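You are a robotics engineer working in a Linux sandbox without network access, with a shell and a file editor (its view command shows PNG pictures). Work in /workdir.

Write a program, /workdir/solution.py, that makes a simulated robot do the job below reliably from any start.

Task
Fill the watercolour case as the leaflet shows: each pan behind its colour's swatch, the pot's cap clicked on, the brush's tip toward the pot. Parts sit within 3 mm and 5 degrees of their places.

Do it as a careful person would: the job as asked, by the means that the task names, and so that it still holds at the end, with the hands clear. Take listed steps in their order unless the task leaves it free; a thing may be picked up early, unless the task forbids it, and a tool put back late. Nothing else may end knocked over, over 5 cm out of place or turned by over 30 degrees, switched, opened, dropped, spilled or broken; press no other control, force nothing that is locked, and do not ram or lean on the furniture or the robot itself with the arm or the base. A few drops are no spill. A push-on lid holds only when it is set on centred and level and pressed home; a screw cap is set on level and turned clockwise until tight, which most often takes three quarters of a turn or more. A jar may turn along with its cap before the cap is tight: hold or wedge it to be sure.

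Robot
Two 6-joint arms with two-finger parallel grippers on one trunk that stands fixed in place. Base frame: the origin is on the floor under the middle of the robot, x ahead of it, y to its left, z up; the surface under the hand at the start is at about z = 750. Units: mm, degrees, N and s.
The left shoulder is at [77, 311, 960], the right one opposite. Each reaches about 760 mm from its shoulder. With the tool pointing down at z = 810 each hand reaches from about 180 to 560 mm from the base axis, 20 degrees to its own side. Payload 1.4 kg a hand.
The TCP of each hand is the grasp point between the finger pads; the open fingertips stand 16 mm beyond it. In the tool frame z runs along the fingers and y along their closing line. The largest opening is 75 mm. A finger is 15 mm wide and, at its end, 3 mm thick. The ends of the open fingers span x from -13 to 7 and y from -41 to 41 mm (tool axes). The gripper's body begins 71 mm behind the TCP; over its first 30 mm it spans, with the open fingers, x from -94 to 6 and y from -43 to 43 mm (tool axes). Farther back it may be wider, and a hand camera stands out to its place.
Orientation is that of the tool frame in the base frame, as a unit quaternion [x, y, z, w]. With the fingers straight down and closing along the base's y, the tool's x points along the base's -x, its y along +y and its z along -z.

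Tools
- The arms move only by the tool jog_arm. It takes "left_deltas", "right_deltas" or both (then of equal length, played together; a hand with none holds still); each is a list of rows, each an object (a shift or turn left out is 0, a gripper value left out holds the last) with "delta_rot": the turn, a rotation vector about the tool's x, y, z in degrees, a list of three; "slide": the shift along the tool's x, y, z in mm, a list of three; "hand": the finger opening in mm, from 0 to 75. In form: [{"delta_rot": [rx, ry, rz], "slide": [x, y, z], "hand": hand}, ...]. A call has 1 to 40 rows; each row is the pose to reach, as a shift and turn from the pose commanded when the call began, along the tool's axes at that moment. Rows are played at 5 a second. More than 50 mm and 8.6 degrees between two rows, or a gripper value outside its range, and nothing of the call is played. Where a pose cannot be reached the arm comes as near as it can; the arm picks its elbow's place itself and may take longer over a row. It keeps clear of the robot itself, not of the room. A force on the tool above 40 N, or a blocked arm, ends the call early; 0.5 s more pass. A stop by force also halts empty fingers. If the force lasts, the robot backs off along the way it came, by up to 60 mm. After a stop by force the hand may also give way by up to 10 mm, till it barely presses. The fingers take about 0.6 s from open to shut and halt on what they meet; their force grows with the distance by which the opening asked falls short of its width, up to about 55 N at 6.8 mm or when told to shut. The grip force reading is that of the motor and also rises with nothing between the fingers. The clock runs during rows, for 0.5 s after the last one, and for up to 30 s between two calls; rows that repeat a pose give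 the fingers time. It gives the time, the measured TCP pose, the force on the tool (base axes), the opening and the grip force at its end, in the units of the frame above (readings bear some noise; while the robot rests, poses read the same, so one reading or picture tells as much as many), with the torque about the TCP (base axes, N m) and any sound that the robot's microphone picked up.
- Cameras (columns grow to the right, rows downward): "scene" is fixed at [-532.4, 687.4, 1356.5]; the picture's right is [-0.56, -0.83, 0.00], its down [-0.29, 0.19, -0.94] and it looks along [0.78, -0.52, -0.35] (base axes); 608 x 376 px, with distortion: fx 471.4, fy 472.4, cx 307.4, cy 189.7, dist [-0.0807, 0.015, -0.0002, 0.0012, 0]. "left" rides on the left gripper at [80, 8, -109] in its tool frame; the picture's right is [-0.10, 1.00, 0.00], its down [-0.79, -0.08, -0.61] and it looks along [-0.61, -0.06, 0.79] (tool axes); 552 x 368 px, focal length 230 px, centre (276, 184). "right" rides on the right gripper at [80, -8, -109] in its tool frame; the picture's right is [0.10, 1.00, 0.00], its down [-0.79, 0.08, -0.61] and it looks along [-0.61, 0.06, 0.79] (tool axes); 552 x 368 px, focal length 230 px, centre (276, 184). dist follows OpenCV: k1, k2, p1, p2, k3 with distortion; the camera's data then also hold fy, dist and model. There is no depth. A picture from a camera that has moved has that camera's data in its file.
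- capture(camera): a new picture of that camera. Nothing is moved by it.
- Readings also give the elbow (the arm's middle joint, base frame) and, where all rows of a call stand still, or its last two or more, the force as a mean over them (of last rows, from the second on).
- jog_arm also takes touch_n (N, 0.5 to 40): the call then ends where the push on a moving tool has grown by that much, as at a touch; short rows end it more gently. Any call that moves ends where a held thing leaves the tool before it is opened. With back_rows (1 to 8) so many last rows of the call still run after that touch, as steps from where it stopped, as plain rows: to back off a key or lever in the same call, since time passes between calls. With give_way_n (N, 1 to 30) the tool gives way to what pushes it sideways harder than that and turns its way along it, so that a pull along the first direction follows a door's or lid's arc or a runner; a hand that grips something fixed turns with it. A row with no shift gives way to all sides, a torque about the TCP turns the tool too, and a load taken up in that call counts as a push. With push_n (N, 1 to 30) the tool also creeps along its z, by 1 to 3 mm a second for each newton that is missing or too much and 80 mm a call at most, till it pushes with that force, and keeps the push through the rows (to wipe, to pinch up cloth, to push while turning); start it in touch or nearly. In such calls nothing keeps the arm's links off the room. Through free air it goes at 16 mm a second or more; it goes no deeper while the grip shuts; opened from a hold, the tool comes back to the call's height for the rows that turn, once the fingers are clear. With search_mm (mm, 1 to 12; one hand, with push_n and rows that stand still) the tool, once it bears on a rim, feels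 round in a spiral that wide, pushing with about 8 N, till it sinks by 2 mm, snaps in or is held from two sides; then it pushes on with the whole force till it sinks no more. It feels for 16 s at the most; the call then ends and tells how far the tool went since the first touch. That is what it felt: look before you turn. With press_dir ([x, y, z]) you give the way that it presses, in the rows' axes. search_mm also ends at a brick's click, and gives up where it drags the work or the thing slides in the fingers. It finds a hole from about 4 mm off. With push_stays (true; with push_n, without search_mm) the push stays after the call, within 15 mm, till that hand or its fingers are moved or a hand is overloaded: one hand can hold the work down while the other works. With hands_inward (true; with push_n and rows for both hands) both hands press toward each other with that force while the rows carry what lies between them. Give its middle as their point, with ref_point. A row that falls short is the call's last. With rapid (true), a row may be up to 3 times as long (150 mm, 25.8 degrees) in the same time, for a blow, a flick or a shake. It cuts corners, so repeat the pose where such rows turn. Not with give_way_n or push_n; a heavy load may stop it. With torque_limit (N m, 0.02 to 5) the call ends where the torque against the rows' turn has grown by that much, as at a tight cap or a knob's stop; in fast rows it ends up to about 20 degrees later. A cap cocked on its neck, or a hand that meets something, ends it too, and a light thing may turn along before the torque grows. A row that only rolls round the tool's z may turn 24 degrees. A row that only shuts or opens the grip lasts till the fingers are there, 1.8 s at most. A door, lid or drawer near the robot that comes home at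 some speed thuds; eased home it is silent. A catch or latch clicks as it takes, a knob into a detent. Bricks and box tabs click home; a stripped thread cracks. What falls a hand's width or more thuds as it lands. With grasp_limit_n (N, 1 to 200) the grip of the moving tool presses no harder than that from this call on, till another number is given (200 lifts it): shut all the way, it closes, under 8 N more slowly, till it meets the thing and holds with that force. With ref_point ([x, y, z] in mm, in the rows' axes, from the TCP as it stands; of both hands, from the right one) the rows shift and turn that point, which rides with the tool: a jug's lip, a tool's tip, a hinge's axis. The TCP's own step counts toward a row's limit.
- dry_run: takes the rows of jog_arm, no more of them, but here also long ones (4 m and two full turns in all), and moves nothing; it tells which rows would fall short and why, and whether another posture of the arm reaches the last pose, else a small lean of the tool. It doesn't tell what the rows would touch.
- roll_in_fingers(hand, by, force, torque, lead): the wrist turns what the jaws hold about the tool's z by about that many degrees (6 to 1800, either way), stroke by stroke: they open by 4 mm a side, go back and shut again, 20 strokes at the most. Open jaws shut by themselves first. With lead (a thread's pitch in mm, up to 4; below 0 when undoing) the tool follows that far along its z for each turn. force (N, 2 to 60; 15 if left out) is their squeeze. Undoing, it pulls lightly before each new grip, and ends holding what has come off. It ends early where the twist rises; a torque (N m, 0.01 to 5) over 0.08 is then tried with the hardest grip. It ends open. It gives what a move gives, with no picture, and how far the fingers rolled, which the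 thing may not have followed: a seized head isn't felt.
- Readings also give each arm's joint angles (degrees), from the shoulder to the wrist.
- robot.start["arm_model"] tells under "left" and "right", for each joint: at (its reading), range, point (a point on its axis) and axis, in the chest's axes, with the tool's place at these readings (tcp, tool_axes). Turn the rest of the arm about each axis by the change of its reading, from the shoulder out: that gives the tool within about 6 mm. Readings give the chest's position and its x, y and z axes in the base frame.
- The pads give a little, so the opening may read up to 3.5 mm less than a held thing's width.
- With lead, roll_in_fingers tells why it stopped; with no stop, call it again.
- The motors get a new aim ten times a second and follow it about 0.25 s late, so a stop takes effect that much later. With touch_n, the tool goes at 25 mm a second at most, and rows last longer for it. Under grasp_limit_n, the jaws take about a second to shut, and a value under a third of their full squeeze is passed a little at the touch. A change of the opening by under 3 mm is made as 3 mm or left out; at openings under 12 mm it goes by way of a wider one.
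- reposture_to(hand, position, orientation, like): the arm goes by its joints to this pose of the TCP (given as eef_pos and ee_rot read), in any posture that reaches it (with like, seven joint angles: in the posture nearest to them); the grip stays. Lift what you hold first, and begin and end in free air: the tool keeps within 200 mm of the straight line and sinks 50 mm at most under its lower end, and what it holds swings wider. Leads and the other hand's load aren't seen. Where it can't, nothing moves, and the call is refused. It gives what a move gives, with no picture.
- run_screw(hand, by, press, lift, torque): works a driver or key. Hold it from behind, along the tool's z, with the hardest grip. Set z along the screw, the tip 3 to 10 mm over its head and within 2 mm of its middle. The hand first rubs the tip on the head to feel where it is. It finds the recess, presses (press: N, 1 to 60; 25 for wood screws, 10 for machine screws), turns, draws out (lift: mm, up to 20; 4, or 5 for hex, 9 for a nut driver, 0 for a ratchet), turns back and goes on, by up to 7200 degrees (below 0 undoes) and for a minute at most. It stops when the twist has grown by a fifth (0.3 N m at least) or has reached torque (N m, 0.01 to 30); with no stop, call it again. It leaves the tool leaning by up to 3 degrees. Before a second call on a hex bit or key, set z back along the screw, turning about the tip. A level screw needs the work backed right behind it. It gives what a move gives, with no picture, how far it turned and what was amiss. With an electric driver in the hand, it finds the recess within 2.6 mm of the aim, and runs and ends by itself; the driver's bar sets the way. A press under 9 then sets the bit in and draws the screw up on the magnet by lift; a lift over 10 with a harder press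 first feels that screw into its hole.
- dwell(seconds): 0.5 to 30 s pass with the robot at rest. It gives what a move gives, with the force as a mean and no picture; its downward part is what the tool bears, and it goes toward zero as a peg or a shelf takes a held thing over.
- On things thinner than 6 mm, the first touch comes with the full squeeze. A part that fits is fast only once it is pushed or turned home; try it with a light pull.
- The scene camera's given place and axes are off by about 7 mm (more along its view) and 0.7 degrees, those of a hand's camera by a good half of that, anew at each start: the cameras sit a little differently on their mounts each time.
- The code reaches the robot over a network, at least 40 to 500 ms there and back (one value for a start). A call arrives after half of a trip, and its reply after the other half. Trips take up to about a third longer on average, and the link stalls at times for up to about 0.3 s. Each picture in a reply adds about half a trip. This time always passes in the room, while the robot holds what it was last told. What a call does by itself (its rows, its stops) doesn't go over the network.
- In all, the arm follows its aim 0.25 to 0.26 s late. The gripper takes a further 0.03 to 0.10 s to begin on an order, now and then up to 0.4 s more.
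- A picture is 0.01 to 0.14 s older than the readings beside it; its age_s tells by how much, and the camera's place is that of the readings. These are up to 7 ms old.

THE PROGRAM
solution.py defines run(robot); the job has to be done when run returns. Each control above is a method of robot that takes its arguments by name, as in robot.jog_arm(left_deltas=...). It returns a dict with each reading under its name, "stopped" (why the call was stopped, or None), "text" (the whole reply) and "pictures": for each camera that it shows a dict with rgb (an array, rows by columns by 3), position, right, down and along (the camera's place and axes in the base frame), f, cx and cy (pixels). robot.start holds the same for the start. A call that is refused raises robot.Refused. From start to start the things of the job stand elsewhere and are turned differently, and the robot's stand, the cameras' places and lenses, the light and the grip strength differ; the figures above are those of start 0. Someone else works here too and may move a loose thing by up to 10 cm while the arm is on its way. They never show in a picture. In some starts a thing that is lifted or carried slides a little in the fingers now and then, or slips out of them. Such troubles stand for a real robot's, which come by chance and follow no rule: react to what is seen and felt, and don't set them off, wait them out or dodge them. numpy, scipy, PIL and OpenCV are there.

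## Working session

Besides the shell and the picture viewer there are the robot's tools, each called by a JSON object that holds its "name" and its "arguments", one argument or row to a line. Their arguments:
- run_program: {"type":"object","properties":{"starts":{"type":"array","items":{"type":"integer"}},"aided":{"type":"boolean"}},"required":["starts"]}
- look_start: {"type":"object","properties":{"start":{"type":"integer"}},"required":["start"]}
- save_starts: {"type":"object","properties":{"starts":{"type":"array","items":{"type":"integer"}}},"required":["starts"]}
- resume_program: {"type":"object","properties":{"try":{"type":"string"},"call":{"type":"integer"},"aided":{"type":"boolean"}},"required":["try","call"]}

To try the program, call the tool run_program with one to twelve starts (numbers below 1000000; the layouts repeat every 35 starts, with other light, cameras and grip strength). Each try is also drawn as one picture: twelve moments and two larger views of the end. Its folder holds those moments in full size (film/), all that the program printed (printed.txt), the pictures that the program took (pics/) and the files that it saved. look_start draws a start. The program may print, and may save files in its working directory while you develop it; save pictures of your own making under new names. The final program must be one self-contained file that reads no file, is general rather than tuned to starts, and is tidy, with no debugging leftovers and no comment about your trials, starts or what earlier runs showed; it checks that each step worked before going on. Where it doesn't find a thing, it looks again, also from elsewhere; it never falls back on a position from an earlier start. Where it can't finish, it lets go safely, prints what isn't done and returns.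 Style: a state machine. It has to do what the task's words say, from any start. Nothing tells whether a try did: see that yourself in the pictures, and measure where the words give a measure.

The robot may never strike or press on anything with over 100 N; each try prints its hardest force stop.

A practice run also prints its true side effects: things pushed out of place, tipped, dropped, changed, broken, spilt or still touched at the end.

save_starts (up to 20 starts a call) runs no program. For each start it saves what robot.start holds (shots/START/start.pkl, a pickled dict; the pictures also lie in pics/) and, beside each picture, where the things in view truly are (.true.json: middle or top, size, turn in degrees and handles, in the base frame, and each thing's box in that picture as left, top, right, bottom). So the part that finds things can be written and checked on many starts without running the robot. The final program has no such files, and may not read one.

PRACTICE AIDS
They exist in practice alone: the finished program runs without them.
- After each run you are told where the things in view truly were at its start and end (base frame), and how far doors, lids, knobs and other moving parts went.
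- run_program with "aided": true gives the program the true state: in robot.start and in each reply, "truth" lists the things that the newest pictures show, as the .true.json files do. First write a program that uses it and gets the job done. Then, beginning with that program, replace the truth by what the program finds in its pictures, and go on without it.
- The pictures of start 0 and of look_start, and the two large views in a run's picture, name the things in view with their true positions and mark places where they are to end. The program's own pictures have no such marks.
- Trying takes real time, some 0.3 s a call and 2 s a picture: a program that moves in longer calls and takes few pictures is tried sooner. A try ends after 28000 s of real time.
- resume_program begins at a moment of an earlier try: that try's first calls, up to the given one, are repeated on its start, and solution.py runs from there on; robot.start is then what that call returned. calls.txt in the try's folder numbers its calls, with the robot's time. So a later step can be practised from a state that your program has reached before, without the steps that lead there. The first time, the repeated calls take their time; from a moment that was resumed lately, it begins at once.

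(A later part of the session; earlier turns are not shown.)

```bash
cd /workdir && cat src/a_geometry.py src/b_vision.py
```

```text
"""Fills the watercolour case: twelve pans, the water pot, its cap and the brush.

The hand cameras do all the measuring. Each arm is calibrated against the case
as it works, and every part is steered into its place by sight.

Units are mm and degrees; poses are 4 x 4 matrices. The case's frame lies in the
middle of its floor, x away from the robot, y to the left.
"""
import enum
import functools
import itertools
from collections import Counter, namedtuple

import cv2
import numpy as np
from scipy.ndimage import gaussian_filter1d
from scipy.optimize import least_squares, linear_sum_assignment
from scipy.spatial import ConvexHull
from scipy.spatial.transform import Rotation

RAD = np.pi / 180
X, Y, Z = np.eye(3)


# ---------------------------------------------------------------- geometry

def unit(v):
    v = np.asarray(v, float)
    return v / (np.linalg.norm(v, axis=-1, keepdims=True) + 1e-12)


def rotation(vector):
    return cv2.Rodrigues(np.asarray(vector, float) * RAD)[0]


def pose(position=(0, 0, 0), axes=np.eye(3)):
    T = np.eye(4)
    T[:3, :3], T[:3, 3] = axes, position
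    return T


def turn(vector):
    return pose(axes=rotation(vector))


def inverse(T):
    return np.linalg.inv(T)


def apply(T, points):
    return np.asarray(points, float) @ T[:3, :3].T + T[:3, 3]


def twist(x):
    """The pose of a shift x[:3] and a rotation vector x[3:]."""
    return pose(x[:3], rotation(x[3:]))


def untwist(T):
    return np.r_[T[:3, 3], Rotation.from_matrix(T[:3, :3]).as_rotvec() / RAD]


def gap(A, B):
    """The shift and turn from A to B, along the world's axes."""
    return untwist(pose(B[:3, 3] - A[:3, 3], B[:3, :3] @ A[:3, :3].T))


def nudged(T, x):
    """The pose whose `gap` from T is x."""
    return pose(T[:3, 3] + x[:3], rotation(x[3:]) @ T[:3, :3])


def within(miss, limits):
    return (np.abs(miss) < limits).all()


def distance(A, B):
    return np.linalg.norm(A[:3, 3] - B[:3, 3])


def raised(T, height):
    return pose(Z * height) @ T


def heading(T):
    return np.arctan2(T[1, 0], T[0, 0]) / RAD


def tilt(T):
    return np.arccos(np.clip(T[2, 2], -1, 1)) / RAD


def levelled(T, height=None):
    x, y, z = T[:3, 3]
    return pose((x, y, z if height is None else height), rotation(Z * heading(T)))


def leaning(pitch):
    """Tool axes with the camera toward -x and the fingers pitched toward +x."""
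    return turn(Y * (180 - pitch))


class Solid:
    """A convex body, which hides things and is kept clear of."""

    def __init__(self, corners, spacing=6):
        self.corners = np.asarray(corners, float)
        hull = ConvexHull(self.corners)
        planes = np.unique(hull.equations.round(5), axis=0)
        self.normals, self.offsets = planes[:, :3], planes[:, 3]
        links = {pair for face in hull.simplices for pair in itertools.combinations(sorted(face), 2)}
        ends = [self.corners[list(pair)] for pair in links]
        self.skin = np.vstack([np.linspace(a, b, 2 + int(np.linalg.norm(b - a) / spacing)) for a, b in ends])

    def clearance(self, points):
        return (points @ self.normals.T + self.offsets).max(axis=1)

    def hides(self, eye, points, margin):
        rays = points - eye
        rate = rays @ self.normals.T + 1e-9
        crossing = (margin - self.normals @ eye - self.offsets) / rate
        enter = np.where(rate < 0, crossing, 0).max(axis=1)
        leave = np.where(rate > 0, crossing, 1).min(axis=1)
        return (enter < leave) & (enter < 1 - (2 + 2 * margin) / np.linalg.norm(rays, axis=1))


def box(xs, ys, zs, spacing=6):
    return Solid(list(itertools.product(xs, ys, zs)), spacing)


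def drum(radius, height, x=0, y=0):
    angles = np.arange(0, 360, 30) * RAD
    return Solid([(x + radius * np.cos(a), y + radius * np.sin(a), z) for a in angles for z in (0, height)], 15)


# ---------------------------------------------------------------- edges in pictures

BRIGHTER, DARKER, ANY = (1, 1, 1), (-1, -1, -1), (0, 0, 0)
Fit = namedtuple("Fit", "pose quality support score")


def edge(points, along, outward, change, weight=1.0, sure=True, rim=0.0, play=0.15, gain=1):
    """Rows of edge samples. `change` is how the colour goes on crossing outward, `gain` makes a faint
    change count, `rim` is the width of a thin bright band that begins there, `play` how far the true
    edge may be from the model's. `sure` samples always show, so they tell how good a fit is."""
    rows = np.empty((len(points), 16))
    rows[:, 0:3], rows[:, 3:6], rows[:, 6:9] = points, along, outward
    rows[:, 9:12], rows[:, 12:16] = gain * unit(change), (weight, sure, rim, play)
    return rows


def line(a, b, count, outward, *look, **options):
    a, b = np.asarray(a, float), np.asarray(b, float)
    shares = (np.arange(count)[:, None] + 0.5) / count
    return edge(a + shares * (b - a), unit(b - a), outward, *look, **options)


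def rectangle(centre, half_x, half_y, spacing, *look, **options):
    sides = []
    for out, along, depth, half in ((X, Y, half_x, half_y - 1.5), (Y, X, half_y, half_x - 1.5)):
        for sign in (1, -1):
            middle = np.asarray(centre) + sign * depth * out
            count = max(2, round(2 * half / spacing))
            sides.append(line(middle - half * along, middle + half * along, count, sign * out, *look, **options))
    return np.vstack(sides)


def circle(centre, radius, *look, facing=None, outward=None, count=40, **options):
    """A level circle, or the half of it that faces a direction."""
    angles = np.arange(count) * 2 * np.pi / count
    radial = np.c_[np.cos(angles), np.sin(angles), np.zeros(count)]
    if facing is not None:
        radial = radial[radial @ unit(facing * (X + Y)) > 0.15]
    return edge(np.asarray(centre) + radius * radial, np.cross(Z, radial),
                radial if outward is None else outward, *look, **options)


def flanks(eye, lower, upper, count, *look, **options):
    """The two outlines of a round body along z, between two (radius, z) rings."""
    (r0, z0), (r1, z1) = lower, upper
    away = max(np.hypot(*eye[:2]), r0 + r1)
    swing = np.arccos(np.clip((r0 + (r1 - r0) * (eye[2] - z0) / (z1 - z0)) / away, -0.9, 0.9))
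    angles = np.arctan2(eye[1], eye[0]) + np.array([swing, -swing])
    radial = np.c_[np.cos(angles), np.sin(angles), np.zeros(2)]
    return np.vstack([line(r0 * d + z0 * Z, r1 * d + z1 * Z, count, d, *look, **options) for d in radial])


def evened(edges, eye):
    """Samples that crowd together in the picture count for less."""
    spacing = np.linalg.norm(np.cross(edges[:, 3:6], unit(edges[:, :3] - eye)), axis=1, keepdims=True)
    return np.c_[edges[:, :12], edges[:, 12:14] * spacing ** 0.75, edges[:, 14:]]


def moved(T, edges):
    R = T[:3, :3].T
    return np.c_[apply(T, edges[:, :3]), edges[:, 3:6] @ R, edges[:, 6:9] @ R, edges[:, 9:]]


class View:
    """A hand camera's picture, with the poses of the camera and the tool."""

    def __init__(self, picture, cast, tool, mount, opening):
        self.image = cv2.GaussianBlur((picture["rgb"] / cast).astype(np.float32), (0, 0), 0.6)
        self.focal = picture["f"]
        self.centre = np.array([picture["cx"], picture["cy"]]) - 0.5
        self.tool, self.mount, self.opening = tool, mount, opening
        self.anchored = False

    @property
    def camera(self):
        return self.tool @ self.mount

    def hand(self):
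        return [(self.tool @ T, solid) for T, solid in hand_solids(self.opening)]

    def pixels(self, local):
        return self.focal * local[..., :2] / np.maximum(local[..., 2:], 5) + self.centre

    def project(self, points):
        return self.pixels(apply(inverse(self.camera), points))

    def rays(self, pixels):
        return unit(np.c_[(pixels - self.centre) / self.focal, np.ones(len(pixels))]) @ self.camera[:3, :3].T

    def on_plane(self, pixels, height):
        rays, eye = self.rays(pixels), self.camera[:3, 3]
        return eye + rays * (height - eye[2]) / np.minimum(rays[:, 2:], -0.05)

    def shows(self, points, screens, margin=0.8):
        """Which points lie in the picture and behind none of the screens."""
        seen = (np.abs(self.project(points) - self.centre) < self.centre - 4).all(axis=1)
        for T, solid in screens:
            back = inverse(T)
            seen[seen] = ~solid.hides(apply(back, self.camera[:3, 3]), apply(back, points[seen]), margin)
        return seen

    def sample(self, pixels):
        return cv2.remap(self.image, pixels.astype(np.float32), None, cv2.INTER_LINEAR,
                         borderMode=cv2.BORDER_REPLICATE)

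    def grain(self):
        """The direction across the edge at each pixel, as the cosine and sine of twice its angle."""
        slope = (cv2.Sobel(self.image, -1, 1, 0) + 1j * cv2.Sobel(self.image, -1, 0, 1)) / 8
        field = np.square(slope).sum(axis=2) / (np.square(np.abs(slope)).sum(axis=2) + 12)
        return cv2.GaussianBlur(np.dstack([field.real, field.imag]).astype(np.float32), (0, 0), 1.2)

    def profiles(self, edges, steps):
        """For each edge sample: its pixel, its normal in the picture, the pixels to a mm along that,
        and how much the colour changes in the expected way at each step along it."""
        spots = self.project(edges[:, :3])
        along = unit(self.project(edges[:, :3] + 0.1 * edges[:, 3:6]) - spots)
        normals = along[:, ::-1] * (-1, 1)
        scale = 10 * ((self.project(edges[:, :3] + 0.1 * edges[:, 6:9]) - spots) * normals).sum(axis=1)
        normals *= np.where(scale < 0, -1, 1)[:, None]
        track = spots[:, None] + steps[:, None] * normals[:, None]
        rise = sum(self.sample(track + k * along[:, None] + normals[:, None] / 2)
                   - self.sample(track + k * along[:, None] - normals[:, None] / 2) for k in (-1, 0, 1)) / 3
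        change = edges[:, 9:12]
        return spots, normals, np.abs(scale), np.where(
            change.any(axis=1)[:, None], np.einsum("nsc,nc->ns", rise, change), np.linalg.norm(rise, axis=2))

    def vote(self, edges, reach):
        """Like `match`, but with one shift in the picture for all samples."""
        spots, normals, _, rise = self.profiles(edges, np.arange(-reach, reach + 1.0))
        gain = np.sqrt(np.clip(gaussian_filter1d(rise, 1), 0, 60)) * edges[:, 12:13]
        shifts = np.array([shift for shift in itertools.product(range(-reach, reach + 1), repeat=2)
                           if np.hypot(*shift) <= reach])
        scores = np.take_along_axis(gain, np.round(normals @ shifts.T).astype(int) + reach, axis=1).sum(axis=0)
        best = (scores * (1 - 0.1 * np.hypot(*shifts.T) / reach)).argmax()
        return normals, spots + shifts[best], np.full(len(edges), 20)

    def match(self, edges, reach):
        """For each edge sample: its normal in the picture, the best edge along it, and its strength."""
        steps = np.arange(-reach - 0.5, reach + 5.5, 0.5)
        spots, normals, scale, rise = self.profiles(edges, steps)
        before, here, after, steps = rise[:, :-2], rise[:, 1:-1], rise[:, 2:], steps[1:-1]
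        peaks = (here >= before) & (here > after) & (here > 6) & (steps <= reach)
        scores = peaks * np.sqrt(np.abs(here)) * np.exp(-0.5 * (steps / reach) ** 2)
        best = np.arange(len(edges)), scores.argmax(axis=1)
        a, b, c = before[best], here[best], after[best]
        offsets = steps[best[1]] + np.clip(0.25 * (a - c) / np.minimum(a - 2 * b + c, -1e-6), -1, 1)
        strength = b * peaks[best]

        # Blur pushes a thin rim's two edges apart, the weaker one the farther.
        widths, beyond = edges[:, 14:15] * scale[:, None], steps - offsets[:, None]
        fall = np.maximum(-here, 0) * ((widths > 0) & (beyond > 0) & (beyond < widths + 3.5))
        excess = (fall ** 3 * (beyond - widths)).sum(axis=1) / ((fall ** 3).sum(axis=1) + 1e-6)
        excess = np.minimum(excess, np.maximum(3 - widths[:, 0], 0.3))
        offsets += excess * fall.max(axis=1) / (fall.max(axis=1) + strength + 1e-6)
        return normals, spots + offsets[:, None] * normals, strength


def fit(views, edges_from, guess, slack, search=0, reaches=(4, 3, 2, 2), pivot=None, screens=View.hand):
    """The pose near `guess` at which a model's edges lie on those in the pictures.

    `slack` holds the standard deviations about the guess, along and about the axes of `pivot` (the
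    guess's own, if none is given). The model is first sought as a whole, within `search` pixels."""
    pivot = guess if pivot is None else pivot
    stiffness = np.diag(1 / np.square(np.asarray(slack, float)))
    T, models = guess, []
    for view in views:
        edges = edges_from(view, apply(inverse(T), view.camera[:3, 3]))
        seen = view.shows(apply(T, edges[:, :3]), screens(view))
        if seen.sum() > 5:
            models.append((view, edges[seen], edges[:, 13].sum()))
    if not models:
        return Fit(guess, 0.0, 0.0, 0.0)
    for find, reach in [(View.vote, search)] * (search > 0) + [(View.match, reach) for reach in reaches]:
        matches = [find(view, moved(T, edges), reach) for view, edges, _ in models]
        scale = np.clip(reach / 4, 0.4, 2)
        for _ in range(3):
            offset = untwist(inverse(pivot) @ T @ inverse(guess) @ pivot)
            normal, pull, agreeing, score = stiffness.copy(), stiffness @ offset, 0, 0
            for (view, edges, _), (normals, targets, strength) in zip(models, matches):
                points, to_camera = apply(inverse(pivot) @ T, edges[:, :3]), inverse(view.camera) @ pivot
                local = apply(to_camera, points)
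                errors = ((view.pixels(local) - targets) * normals).sum(axis=1)
                depth = np.maximum(local[:, 2:], 5)
                slope = np.c_[normals, -(normals * local[:, :2]).sum(axis=1) / depth[:, 0]] * view.focal / depth
                slope = slope @ to_camera[:3, :3]
                slope = np.c_[slope, np.cross(points, slope) * RAD]
                play = edges[:, 15] * view.focal / depth[:, 0]
                weights = edges[:, 12] ** 2 * np.minimum(strength / 20, 1) / (scale ** 2 + play ** 2 + errors ** 2) / 4
                normal += slope.T @ (slope * weights[:, None])
                pull += slope.T @ (errors * weights)
                agreeing += edges[(strength > 0) & (np.abs(errors) < np.hypot(0.7, play)), 13].sum()
                score += edges[:, 12] @ (np.minimum(strength / 20, 1) / (1 + errors ** 2 / (0.5 + play ** 2)))
            T = pivot @ twist(-np.linalg.solve(normal, pull)) @ inverse(pivot) @ T
    in_sight = sum(edges[:, 13].sum() for _, edges, _ in models)
    return Fit(twist(untwist(T)), agreeing / max(in_sight, 1), agreeing / max(count for _, _, count in models),
               score / sum(edges[:, 12].sum() for _, edges, _ in models))


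def scan(views, edges_from, poses, reach):
    """The poses, each shifted level by up to `reach` to where its edges run with the pictures' grain, best first."""
    steps, found = np.arange(-reach, reach, 3.0), []
    shifts = np.array(list(itertools.product(steps, steps, [0])))
    for T in poses:
        scores = np.zeros(len(shifts))
        for view in views:
            edges = moved(T, edges_from(view, apply(inverse(T), view.camera[:3, 3])))[::2]
            pixels = view.project(edges[:, :3] + shifts[:, None]).astype(np.float32)
            x, y = view.profiles(edges, np.zeros(1))[1].T
            scores += np.einsum("snc,cn,n->s", cv2.remap(view.grain, pixels, None, cv2.INTER_NEAREST),
                                [x * x - y * y, 2 * x * y], edges[:, 12] / edges[:, 12].sum())
        found.append((scores.max(), pose(shifts[scores.argmax()]) @ T))
    return [T for _, T in sorted(found, key=lambda option: -option[0])]


def best_fit(results):
    return max(results, key=lambda result: result.score)
```

```bash
cd /workdir && cat src/c_models.py
```

```text
# ---------------------------------------------------------------- the hand

FINGERTIP = np.array([1.3, 0, 15.5])      # middle of the fingers' ends, in the tool's frame
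FINGER_BACK = ((2.75, 15.5), (5.16, 1.5), (7.86, -12.5), (12.2, -22.5), (20.5, -42.5))   # (thickness, z)
FINGER_FLARE = ((-3.4, 15.7), (-23.4, -3.1), (-43.4, -27.0), (-58.4, -43.6))             # (x, z)
FINGER_FRONT = 6.1


def finger_face(z):
    return 0.05 * (15.5 - z) - 0.29


def finger_solids(side):
    sections = [[(FINGER_FRONT, finger_face(z), z), (FINGER_FRONT, back, z),
                 (flare, finger_face(z), z), (flare, finger_face(z) + 3, z)]
                for z, back, flare in ((15.5, 2.75, -3.4), (-12.5, 7.9, -31.3), (-44, 21, -58.4), (-62, 21, -58.4))]
    return [Solid(np.array(a + b) * (1, side, 1), spacing)
            for a, b, spacing in zip(sections, sections[1:], (4, 8, 12))]


FINGERS = {side: finger_solids(side) for side in (1, -1)}
PALM = box((-94, 6), (-44, 44), (-101, -62), 12)
CAMERA_BODY = box((55, 105), (-30, 30), (-135, -95), 12)


def hand_solids(opening):
    fingers = [(pose(Y * side * opening / 2), solid) for side in (1, -1) for solid in FINGERS[side]]
    return fingers + [(np.eye(4), PALM)]


def hand_points(opening):
    return np.vstack([apply(T, solid.skin) for T, solid in hand_solids(opening)] + [CAMERA_BODY.skin])


def finger_edges(view, eye):
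    edges, opening = [], view.opening
    for side in (1, -1):
        back = [(FINGER_FRONT, side * (opening / 2 + t), z) for t, z in FINGER_BACK]
        flare = [(x, side * (opening / 2 + finger_face(z)), z) for x, z in FINGER_FLARE]
        edges += [line(a, b, 6, side * Y, BRIGHTER) for a, b in zip(back, back[1:])]
        edges += [line(a, b, 6, -side * Y, BRIGHTER) for a, b in zip(flare, flare[1:])]
        end = np.array(back[0]) - side * Y * 1.4
        edges.append(line(end - 0.4 * Y, end + 0.4 * Y, 3, Z, BRIGHTER))
    return np.vstack(edges)


def camera_mount(side):
    along = unit((-0.6095, -0.0598 * side, 0.7905))
    down = unit(np.cross(along, (-0.0977 * side, 0.9952, 0)))
    return pose((80, 8 * side, -108.8), np.transpose([np.cross(down, along), down, along]))


# ---------------------------------------------------------------- the case

MAT, TABLE = -8.6, -18.6                  # heights in the case's frame
PAINTS = {                                # in the leaflet's order: back row, then front row, from the left
    "yellow": (238, 226, 70), "beige": (214, 188, 138), "orange": (240, 142, 62), "red": (220, 55, 52),
    "pink": (238, 130, 190), "purple": (122, 58, 165), "blue": (75, 100, 205), "teal": (70, 188, 188),
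    "green": (98, 166, 72), "brown": (128, 84, 66), "grey": (135, 146, 160), "black": (55, 55, 58)}
SWATCHES = {name: np.array([-7.7 if i < 6 else -77.6, 113.08 - 32.06 * (i % 6), 0]) for i, name in enumerate(PAINTS)}
SWATCH_HUES = {"yellow": (56, 9, 0.35), "red": (0, 10, 0.5), "pink": (328, 16, 0.2), "purple": (278, 20, 0.3),
               "blue": (228, 16, 0.3), "teal": (178, 22, 0.25), "green": (103, 25, 0.25)}   # hue, spread, saturation
POCKET_FROM_SWATCH = X * 31.65
RING = np.array([25.7, -101.2, 0])
BRUSH_SEAT = np.array([70, -8.5, 17.4])
MAT_FRONT = -125
GROUND = [box((MAT_FRONT, 300), (-500, 500), (TABLE, MAT), 1000),
          box((-600, 600), (-900, 900), (TABLE - 50, TABLE), 1000)]
WHITE, WOOD = np.array([225, 225, 220]), np.array([185, 135, 85])
CASE_X, CASE_Y, FRAME_WIDTH, FRAME_TOP = 91.95, 140.1, 5.7, 5.55
SWATCH_EDGES = np.vstack([rectangle(SWATCHES[name], 5.22, 12.9, 3.5, WHITE - paint) for name, paint in PAINTS.items()])
CASE_FLOOR = box((-CASE_X, CASE_X), (-CASE_Y, CASE_Y), (MAT, 0), 100)
CASE_FRAME = (
    [box((s * CASE_X, s * (CASE_X - FRAME_WIDTH)), (-CASE_Y, CASE_Y), (0, FRAME_TOP), 100) for s in (1, -1)]
    + [box((-CASE_X, CASE_X), (s * CASE_Y, s * (CASE_Y - FRAME_WIDTH)), (0, FRAME_TOP), 100) for s in (1, -1)])
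CASE_FITTINGS = (
    [box((x - 24, x + 24), (-65, 131), (0, 5), 100) for x in (24, -46)]
    + [drum(24.1, 10, *RING[:2]), drum(27, 8, -44, -102)]
    + [box((58, 82), (y - 3, y + 3), (0, 22)) for y in (49, -41)]
    + [box((62, 78), (y - 2, y + 2), (0, 21)) for y in (89, -106)])


def case_edges(eye):
    edges = [SWATCH_EDGES, circle(RING + 10 * Z, 24.1, DARKER, weight=0.6, sure=False)]
    for out, depth, half in ((X, CASE_X, CASE_Y), (-X, CASE_X, CASE_Y), (Y, CASE_Y, CASE_X), (-Y, CASE_Y, CASE_X)):
        inner, along = depth - FRAME_WIDTH, np.cross(Z, out) * (half - 8)
        shade = (-1, -0.8, -0.5)
        strips = [(depth, FRAME_TOP, -Z, shade) if eye @ out > depth else (depth, FRAME_TOP, out, (-1, 0, 1))]
        if eye @ out < inner:
            strips += [(inner, 0, -out, BRIGHTER), (inner, FRAME_TOP, -Z, shade)]
        else:
            strips += [(inner, FRAME_TOP, -out, WHITE - WOOD)]
        for reach, height, outward, change in strips:
            middle = reach * out + height * Z
            edges.append(line(middle - along, middle + along, 30, outward, change, 0.4))
    return np.vstack(edges)


def colour_cast(view, case):
    """The tint that the case's white floor has in a picture."""
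    grid = apply(case, list(itertools.product(np.linspace(-80, 80, 17), np.linspace(-130, 130, 27), [0])))
    colours = view.sample(view.project(grid[view.shows(grid, view.hand())])[None])[0] + 1
    return np.median(colours / colours.mean(axis=1, keepdims=True), axis=0)


def swatch_spots(view):
    """Names and pixels of the patches that have a swatch's hue."""
    hue, saturation, value = cv2.split(cv2.cvtColor(view.image / 255, cv2.COLOR_RGB2HSV))
    spots = []
    for name, (middle, spread, least) in SWATCH_HUES.items():
        mask = (np.abs((hue - middle + 180) % 360 - 180) < spread) & (saturation > least) & (value > 0.2)
        _, _, stats, centres = cv2.connectedComponentsWithStats(mask.astype(np.uint8))
        steep = view.rays(centres[1:])[:, 2] < -0.35 if len(centres) > 1 else []
        patches = sorted((k + 1 for k in np.flatnonzero(steep)), key=lambda k: -stats[k, 4])
        spots += [(name, centres[k]) for k in patches[:5] if stats[k, 4] >= 10]
    return spots


def guess_case(view):
    """A rough pose of the case from the pattern of its swatches, or None."""
    spots = swatch_spots(view)
    if len(spots) < 4:
        return None
    names, pixels = np.array([s[0] for s in spots]), np.array([s[1] for s in spots])
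    model = np.array([SWATCHES[name] for name in names])
    rays = view.rays(pixels)
    seen, printed = (rays[:, :2] / -rays[:, 2:]) @ (1, 1j), model[:, :2] @ (1, 1j)
    best, most = None, 2.8
    for a, b in itertools.combinations(range(len(spots)), 2):
        scale = (printed[a] - printed[b]) / (seen[a] - seen[b] + 1e-9)
        if 40 < abs(scale) < 450:
            misses = np.abs(printed[a] + scale * (seen - seen[a]) - printed)
            score = sum(max(0, 1 - misses[names == name].min() / 25) for name in set(names))
            if score > most:
                best, most = (scale, printed[a] - scale * seen[a], misses), score
    if best is None:
        return None
    scale, foot, misses = best
    used = [k for k in range(len(spots)) if misses[k] < 25 and misses[k] == misses[names == names[k]].min()]
    eye = pose(view.camera[:3, 3])
    first = turn(-Z * np.angle(scale) / RAD) @ pose((-foot.real, -foot.imag, -abs(scale)))

    def errors(x):
        return np.r_[(view.project(apply(eye @ twist(x) @ first, model[used])) - pixels[used]).ravel(), x[3:5] / 3]

    return eye @ twist(least_squares(errors, np.zeros(6), loss="cauchy", f_scale=2, max_nfev=40).x) @ first


# ---------------------------------------------------------------- the parts

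Grip = namedtuple("Grip", "pose width cost")
PITCHES = (6, 12, 18, 24, 29, 34, 39)
TUMBLED_TILT = 35


def grip_at(point, width, pitch, yaw=0, cost=0):
    """A way to hold a part: the tool's pose in its frame, with the fingers' ends at `point`."""
    return Grip(pose(point) @ turn(Z * yaw) @ leaning(pitch) @ pose(-FINGERTIP), width, cost + pitch / 10)


def flat_regions(view):
    smooth = cv2.GaussianBlur(view.image, (0, 0), 0.7)
    slope = np.sqrt((cv2.Sobel(smooth, -1, 1, 0) ** 2 + cv2.Sobel(smooth, -1, 0, 1) ** 2).sum(axis=2)) / 8
    return [slope < limit for limit in (3, 6, 12)]


class Shape:
    """A kind of part: how it looks, and how it can be held. One that has tumbled is turned upright
    by taking it with a turning grip and setting it down in a turning pose, the first that will do."""
    lies_at, least_quality = (0,), 0.88
    plays = (14, 8, 3)                            # how much wider than the part the fingers may open
    most_heel_down = 31
    turning_axes = ()                             # yaw, width and depth of the turning grips

    def seeds(self, outline):
        """The poses that the part may have, given the outline of its face."""
        return [outline]

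    def looks_right(self, view, T):
        """Whether the colours within the part's outline are its own."""
        return True

    def edge_on(self, view, T):
        """Whether the part's outline shrinks to a line in a picture, which would fit any edge."""
        return False

    def right_way_up(self, view, T):
        """The pose that a closer look gives a part whose outline is the same either way up."""
        return T

    def turning_grips(self):
        return [Grip(pose(self.middle) @ turn(Z * yaw) @ leaning(pitch) @ pose(depth * Z - FINGERTIP), width, 0)
                for yaw, width, depth in self.turning_axes for pitch in range(0, 360, 8)]

    def turning_poses(self):
        return []

    def at_rest(self, T):
        return T


class Pan(Shape):
    """Origin in the middle of its bottom, x along its length."""
    width, height, face = 27, 18, 18
    lengths, widths = (29, 46), (17, 32)
    rim, squeeze = 5, 20
    symmetries, spin = [np.eye(4), turn(Z * 180)], np.zeros(3)
    turning_axes = ((90, 40, 2), (0, 27, 2))
    solid = box((-20, 20), (-13.5, 13.5), (0, 18))
    middle, half, overturned = Z * 9, np.array([20, 13.6, 9]), pose(Z * 18) @ turn(X * 180)
    paint, rim_level = np.array([18.85, 12.35, 0]), 17.4
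    regions = staticmethod(flat_regions)

    def __init__(self, colour):
        self.off_paint = WHITE - colour

    def top_edges(self, eye, spacing=1.5, play=0.15):
        """The paint stands a little proud of the white rim, and hides its far side from a low eye."""
        edges = []
        for out in (X, Y, -X, -Y):
            depth, along = self.paint @ abs(out), np.cross(Z, out) * (self.paint - 1.5)
            behind = (depth - eye @ out) / max(eye[2] - self.face, 1)
            rim = 1.15 - max(behind, 0) * (self.face - self.rim_level)
            middle = depth * out + Z * (self.face if behind > 0 else self.rim_level)
            edges.append(line(middle - along, middle + along, round(2 * np.linalg.norm(along) / spacing), out,
                              self.off_paint if rim > 0.6 else ANY, rim=max(rim, 0), play=play))
        return np.vstack(edges)

    def edges(self, view, eye):
        edges, facing = [self.top_edges(eye)], lambda out: eye @ out > self.half @ abs(out)
        for out in filter(facing, (X, Y, -X, -Y)):
            middle, across = self.half * out, np.cross(Z, out)
            along = across * (self.half - 2)
            edges.append(line(middle - along, middle + along, 12, -Z, ANY, 0.5, sure=False, play=0.5))
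            for side in (across, -across):
                if not facing(side):
                    corner = middle + self.half * side
                    edges.append(line(corner + 2 * Z, corner + 16 * Z, 12, side, ANY, sure=False))
        return np.vstack(edges)

    def edge_on(self, view, T):
        return unit(apply(inverse(T), view.camera[:3, 3]) - self.face * Z)[2] < 0.14

    def tumbled_edges(self, view, eye):
        paint_shows = eye[2] > self.face + 0.5 * np.hypot(*eye[:2])
        return self.edges(view, eye) if paint_shows else self.contour(view, eye)

    def contour(self, view, eye):
        edges = []
        for near, far in itertools.permutations((X, Y, Z, -X, -Y, -Z), 2):
            over_near, over_far = ((eye - self.middle) @ out - self.half @ abs(out) for out in (near, far))
            if near @ far == 0 and over_near > max(over_far, 0):
                middle, along = self.middle + self.half * (near + far), np.cross(near, far) * (self.half - 2)
                edges.append(line(middle - along, middle + along, 12, far, ANY, play=0.5))
        return np.vstack(edges)

    def faces(self):
        """The corners of each kind of face, clockwise as seen from outside."""
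        corners = np.array([(1, 1, 1), (1, -1, 1), (-1, -1, 1), (-1, 1, 1)])
        faces = [np.roll(corners, shift, axis=1) * self.half + self.middle for shift in range(3)]
        faces = [corners * self.paint + Z * self.face] + faces[1:] + [apply(self.overturned, face) for face in faces]
        return [np.roll(face, first, axis=0) for face in faces for first in (0, 1)]

    def grips(self):
        pitches = [pitch for pitch in PITCHES if pitch < 35]      # with more the camera hardly sees the paint
        return ([grip_at(Z * 11.8, self.width, pitch) for pitch in pitches]
                + [grip_at(Z * 8, 40, pitch, 90, cost=2) for pitch in pitches])

    def turning_poses(self):
        """From these a pan tips onto its bottom, its side, its end or its paint."""
        rolls = [X * 30, Y * 35, X * 0, X * 42, Y * 50, X * 105, X * 114, X * 90, Y * 90, X * 180]
        return [turn(Z * 90 * (roll[1] == 0)) @ turn(sign * roll) for roll in rolls for sign in (1, -1)]

    def at_rest(self, T):
        """The pose into which a pan tips that is set down on an edge."""
        down = -T[2, :3]
        axis = np.abs(down / self.half).argmax()
        pivot = apply(T, self.middle + self.half * np.sign(down.round(1)))
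        tipping = Rotation.align_vectors([-Z], [T[:3, axis] * np.sign(down[axis])])[0]
        return pose(pivot, tipping.as_matrix()) @ pose(-pivot) @ T


class Round(Shape):
    """A hollow part that is round about its z axis. `profile` holds the (radius, z) of its corners."""
    symmetries, spin = [turn(Z * yaw) for yaw in range(0, 360, 15)], Z
    plays = (14, 7)

    def contour(self, view, eye):
        (_, bottom), *_, (_, top) = self.profile
        edges = [circle(Z * z, radius, ANY, facing=None if z == bottom > eye[2] or z == top < eye[2] else eye, play=0.4)
                 for radius, z in self.profile]
        edges += [flanks(eye, (radius, low + 1), (radius, high - 1), round((high - low) / 2.5), ANY, play=0.4)
                  for (_, low), (radius, high) in zip(self.profile, self.profile[1:])]
        if unit(eye - self.mouth[0, 2] * Z)[2] * np.sign(self.mouth[0, 2] - self.middle[2]) > 0.15:
            edges.append(self.mouth)
        return evened(np.vstack(edges), eye)

    tumbled_edges = contour

    def side_colours(self, view, T):
        """The colours on the side that faces the camera, in rows along the axis."""
        (radius, high), eye = self.profile[1], apply(inverse(T), view.camera[:3, 3])
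        angles = np.arctan2(eye[1], eye[0]) + np.linspace(-0.8, 0.8, 9)
        grid = [[((radius - 2) * np.cos(a), (radius - 2) * np.sin(a), z) for z in np.linspace(0.35, 0.9, 9) * high]
                for a in angles]
        return view.sample(view.project(apply(T, grid))) + 1

    def rests(self, tilts):
        """Ways in which the part may stand, or lie at those tilts, with its middle over the origin."""
        turns = [turn(Z * yaw) @ turn(Y * angle) for yaw in range(0, 360, 20) for angle in tilts]
        poses = [T @ pose(-self.middle) for T in [np.eye(4), turn(Y * 180)] + turns]
        return [raised(T, -underside(self, T)) for T in poses]

    def turning_poses(self):
        return [turn(Z * yaw) @ turn(Y * angle) for angle in self.turning_tilts for yaw in (0, 180, 90, -90)]


class Pot(Round):
    """Origin in the middle of its bottom."""
    width, height, face = 40, 43, 43
    lengths, widths = (25, 42), (22, 38)
    rim, squeeze = 10, 25
    solid, middle = drum(20, 43), Z * 21
    profile, mouth = ((20, 0.9), (20, 36.2), (17.4, 43)), circle(Z * 43, 15.6, BRIGHTER, rim=1.8)
    turning_axes, turning_tilts = ((0, 40, 7),), (0, 14, 26, 90, 108, 120)

    def regions(self, view):
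        grey = view.image.mean(axis=2)
        closed = cv2.morphologyEx(grey, cv2.MORPH_CLOSE, np.ones((51, 51), np.uint8))
        return [grey < share * closed for share in (0.45, 0.65)]

    def edges(self, view, eye):
        edges = np.vstack([circle(Z * 43, 15.6, BRIGHTER, count=72, rim=1.8),
                           circle(Z * 36.2, 20, DARKER, facing=eye, outward=Z, count=56, weight=0.8, sure=False),
                           circle(Z * 0.9, 20, DARKER, facing=eye, outward=-Z, weight=0.7, sure=False),
                           flanks(eye, (20, 3), (20, 35), 14, ANY, sure=False)])
        return evened(edges, eye)

    def looks_right(self, view, T):
        """The bright metal mirrors its surroundings in streaks along its axis."""
        colours = self.side_colours(view, T)
        return np.median(np.abs(np.diff(colours, axis=1)).max(axis=(1, 2)) / colours.mean(axis=(1, 2))) < 0.12

    def grips(self):
        return [grip_at(Z * 24, self.width, pitch) for pitch in PITCHES]


class Cap(Round):
    """Origin in the middle of its open underside."""
    width, height, face = 43, 14, 9
    lengths, widths = (40, 85), (36, 52)
    rim, squeeze = 7, 30
    solid, middle, overturned = drum(21.5, 14), Z * 7, pose(Z * 14) @ turn(X * 180)
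    profile, mouth = ((21.2, 0), (21.2, 13)), circle(Z * 0, 17.8, BRIGHTER, play=0.4)
    turning_axes, turning_tilts, most_heel_down = ((0, 43, 2),), (0, 25, 45, 90, 95), 44
    off_blue = (1, 0.3, -0.9)

    def regions(self, view):
        red, _, blue = cv2.split(view.image)
        return [blue > share * red + 8 for share in (1.15, 1.5)]

    def edges(self, view, eye):
        top = circle(Z * 14, 19.8, self.off_blue, count=72)
        below_chamfer = circle(Z * 12.5, 21.2, self.off_blue, count=72)
        outward = (eye - below_chamfer[:, :3]) * below_chamfer[:, 6:9]
        side_shows, chamfer_shows = outward.sum(axis=1) > 0, outward.sum(axis=1) + eye[2] - 12.5 > 0
        foot = circle(Z * 0, 21.2, self.off_blue, facing=eye, count=72)
        faint = circle(Z * 0, 21.2, ANY, facing=eye, count=72, weight=0.5, sure=False)
        before_pot = foot[:, 6:9] @ unit(eye * (X + Y)) > 0.6
        return np.vstack([top[~chamfer_shows], below_chamfer[chamfer_shows & ~side_shows],
                          foot[~before_pot], faint[before_pot],
                          flanks(eye, (21.2, 1), (21.2, 12), 5, self.off_blue)])

    def looks_right(self, view, T):
        red, _, blue = cv2.split(self.side_colours(view, T))
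        return (blue > 1.15 * red + 4).mean() > 0.7

    def right_way_up(self, view, T):
        """The hollow side shows a dark ring inside its edge."""
        if abs(90 - tilt(T)) < 90 - TUMBLED_TILT:
            return T
        upright = T if tilt(T) < 90 else T @ self.overturned
        rings = [circle(Z * self.height, radius, ANY)[:, :3] for radius in (15.5, 16.8, 12, 18.8)]
        light = view.sample(view.project(apply(upright, rings))).sum(axis=2) + 1
        hollow = np.median(light[:2].min(axis=0) / light[2:].max(axis=0)) < 0.72
        return upright @ self.overturned if hollow else upright

    def grips(self):
        return [grip_at(Z * (2.5 + 4.8 * np.sin(pitch * RAD)), self.width, pitch) for pitch in PITCHES]


class Brush(Shape):
    """Origin in the middle of its axis, x toward its tip."""
    width, height, face = 10, 5, 0
    lengths, widths = (110, 160), (7, 28)
    rim, lies_at, squeeze, least_quality = 10, (5.6, 18), 40, 0.8
    stands = [box((x - 3, x + 3), (-12, 12), (-18, 4.5)) for x in (-57.5, 32.5)]
    symmetries, spin = [turn(X * roll) for roll in range(-56, 57, 8)], X
    solid = box((-93.5, 93.5), (-5, 5), (-5, 5))
    off_red = (-0.6, 1, -0.3)
    lying = turn(Y * 90)

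    def regions(self, view):
        red, green, blue = cv2.split(view.image)
        return [(0.6 * red + 0.3 * blue - green > least) & (red > blue) for least in (0, 15)]

    def edges(self, view, eye):
        eye = apply(inverse(self.lying), eye)
        end_facing = eye * np.sign(eye[2] + 93)
        return moved(self.lying, np.vstack([
            flanks(eye, (2.9, -93), (4.7, -68), 6, self.off_red, play=0.4, gain=2),
            flanks(eye, (4.7, -68), (4.7, 39), 22, self.off_red, 0.7, play=0.4, gain=2),
            flanks(eye, (6.1, 69), (5.3, 77), 2, BRIGHTER, play=0.3),
            flanks(eye, (5.3, 77), (3.7, 85), 3, BRIGHTER, play=0.3),
            flanks(eye, (3.7, 85), (0.5, 93), 2, BRIGHTER, play=0.3),
            circle(Z * -93, 3, self.off_red, facing=end_facing, outward=-Z, count=16, gain=2),
            circle(Z * 40.2, 5, self.off_red, facing=eye, outward=Z, count=20, gain=2),
            circle(Z * 63.6, 5, DARKER, facing=eye, outward=Z, count=20)]))

    tumbled_edges = edges

    def seeds(self, outline):
        return [outline @ turn(Z * yaw) @ pose(X * 26) for yaw in (0, 180)]

    def grips(self):
        """With the best of them the camera sees both ends of the brush."""
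        return [grip_at((x, 0, -4), self.width, pitch, yaw, cost=abs(x + 26) / 40 + yaw / 360 - pitch / 20)
                for x in (-70, -36, -26, -8, 14) for pitch in (4, 14, 24, 30) for yaw in (0, 180)]


PANS = {name: Pan(colour) for name, colour in PAINTS.items()}
PAN, POT, CAP, BRUSH = Pan(np.zeros(3)), Pot(), Cap(), Brush()


def alike(shape, T, other):
    """Of the poses in which a part looks as it does at T, the one that is turned least from another."""
    T = max((T @ S for S in shape.symmetries), key=lambda T: np.trace(T[:3, :3].T @ other[:3, :3]))
    return T @ turn(untwist(inverse(T) @ other)[3:] * shape.spin)


def locate(views, shape, guess, slack, search=0, **options):
    """Fits a part. The brush's long edges hold it only sideways, so it is tried at several points along them."""
    starts = [guess @ pose(X * slide) for slide in ((0, 2, -2, 4, -4) if shape is BRUSH else (0,))]
    results = [fit(views, shape.edges, T, slack, reach, **options) for T in starts for reach in {0, search}]
    results = [result for result in results if not all(shape.edge_on(view, result.pose) for view in views)]
    result = best_fit(results or [Fit(guess, 0.0, 0.0, 0.0)])
    return result._replace(pose=alike(shape, result.pose, guess))


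def departure(shape, T, other):
    """How the corners of a part at T are shifted from those of the part at another pose."""
    return apply(alike(shape, T, other), shape.solid.corners) - apply(other, shape.solid.corners)


def likelier(shape, level, askew, margin):
    """Of a level fit and a free one, the free one only if it is clearly better and stands clearly higher."""
    rise = departure(shape, askew.pose, level.pose)[:, 2].max()
    return askew if rise > 3.5 and askew.score > level.score + margin else level


def underside(shape, T):
    return apply(T, shape.solid.corners)[:, 2].min()


def patches(view, shape):
    """The outlines, in pixels, of the patches in a picture that might be a face of the shape."""
    halo = np.array([(1, 0), (-1, 0), (0, 1), (0, -1)]) * (1.5 if isinstance(shape, Pan) else 0.3)
    for mask in shape.regions(view):
        contours, family = cv2.findContours(mask.astype(np.uint8), cv2.RETR_CCOMP, cv2.CHAIN_APPROX_NONE)
        for k, contour in enumerate(contours):
            if family[0, k, 3] < 0 and 30 < len(contour) < 900:
                hull = cv2.convexHull((cv2.convexHull(contour) + halo).reshape(-1, 2).astype(np.float32))[:, 0]
                if (cv2.contourArea(contour) > 0.6 * cv2.contourArea(cv2.convexHull(contour))
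                        and view.rays(hull)[:, 2].max() < -0.25):
                    yield hull


def outlines(view, shape, height):
    """Poses of the patches in a picture that are about as large as the shape's face at that height."""
    found = []
    for pixels in patches(view, shape):
        (x, y), (a, b), angle = cv2.minAreaRect(view.on_plane(pixels, height)[:, :2].astype(np.float32))
        T = pose((x, y, height - shape.face), rotation(Z * (angle if a > b else angle + 90)))
        if (shape.lengths[0] < max(a, b) < shape.lengths[1] and shape.widths[0] < min(a, b) < shape.widths[1]
                and all(distance(T, other) > 2.5 for other in found)):
            found.append(T)
    return found


def corner_rays(view):
    """The rays to the corners of each four-cornered patch in a picture, clockwise."""
    rays = []
    for hull in patches(view, PAN):
        quad = cv2.approxPolyN(hull, 4).reshape(-1, 2).astype(np.float32)
        area = cv2.contourArea(quad, oriented=True)
        if len(quad) == 4 and cv2.contourArea(hull) > 0.85 * abs(area):
            rays.append(view.rays(quad if area > 0 else quad[::-1]))
    return np.reshape(rays, (-1, 4, 3))


def tumbled_poses(first, second):
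    """Poses of a pan at which one of its faces would lie on a patch that two pictures show."""
    def sides(corners):
        return np.linalg.norm(corners - np.roll(corners, 1, axis=-2), axis=-1)

    ours, theirs = corner_rays(first)[:, None], corner_rays(second)
    theirs = np.concatenate([np.roll(theirs, k, axis=1) for k in range(4)])
    eye, base, across = first.camera[:3, 3], gap(first.camera, second.camera)[:3], np.cross(ours, theirs)
    ranges = (np.cross(base, theirs) * across).sum(axis=-1) / (np.square(across).sum(axis=-1) + 1e-9)
    quads = (eye + ours * ranges[..., None])[(np.abs(unit(across) @ base) < 4).all(axis=-1)]
    for face in PAN.faces():
        for quad in quads[(np.abs(sides(quads) - sides(face)) < 6).all(axis=-1)]:
            axes, miss = Rotation.align_vectors(quad - quad.mean(axis=0), face - face.mean(axis=0))
            if miss < 8:
                yield pose(quad.mean(axis=0), axes.as_matrix()) @ pose(-face.mean(axis=0))
```

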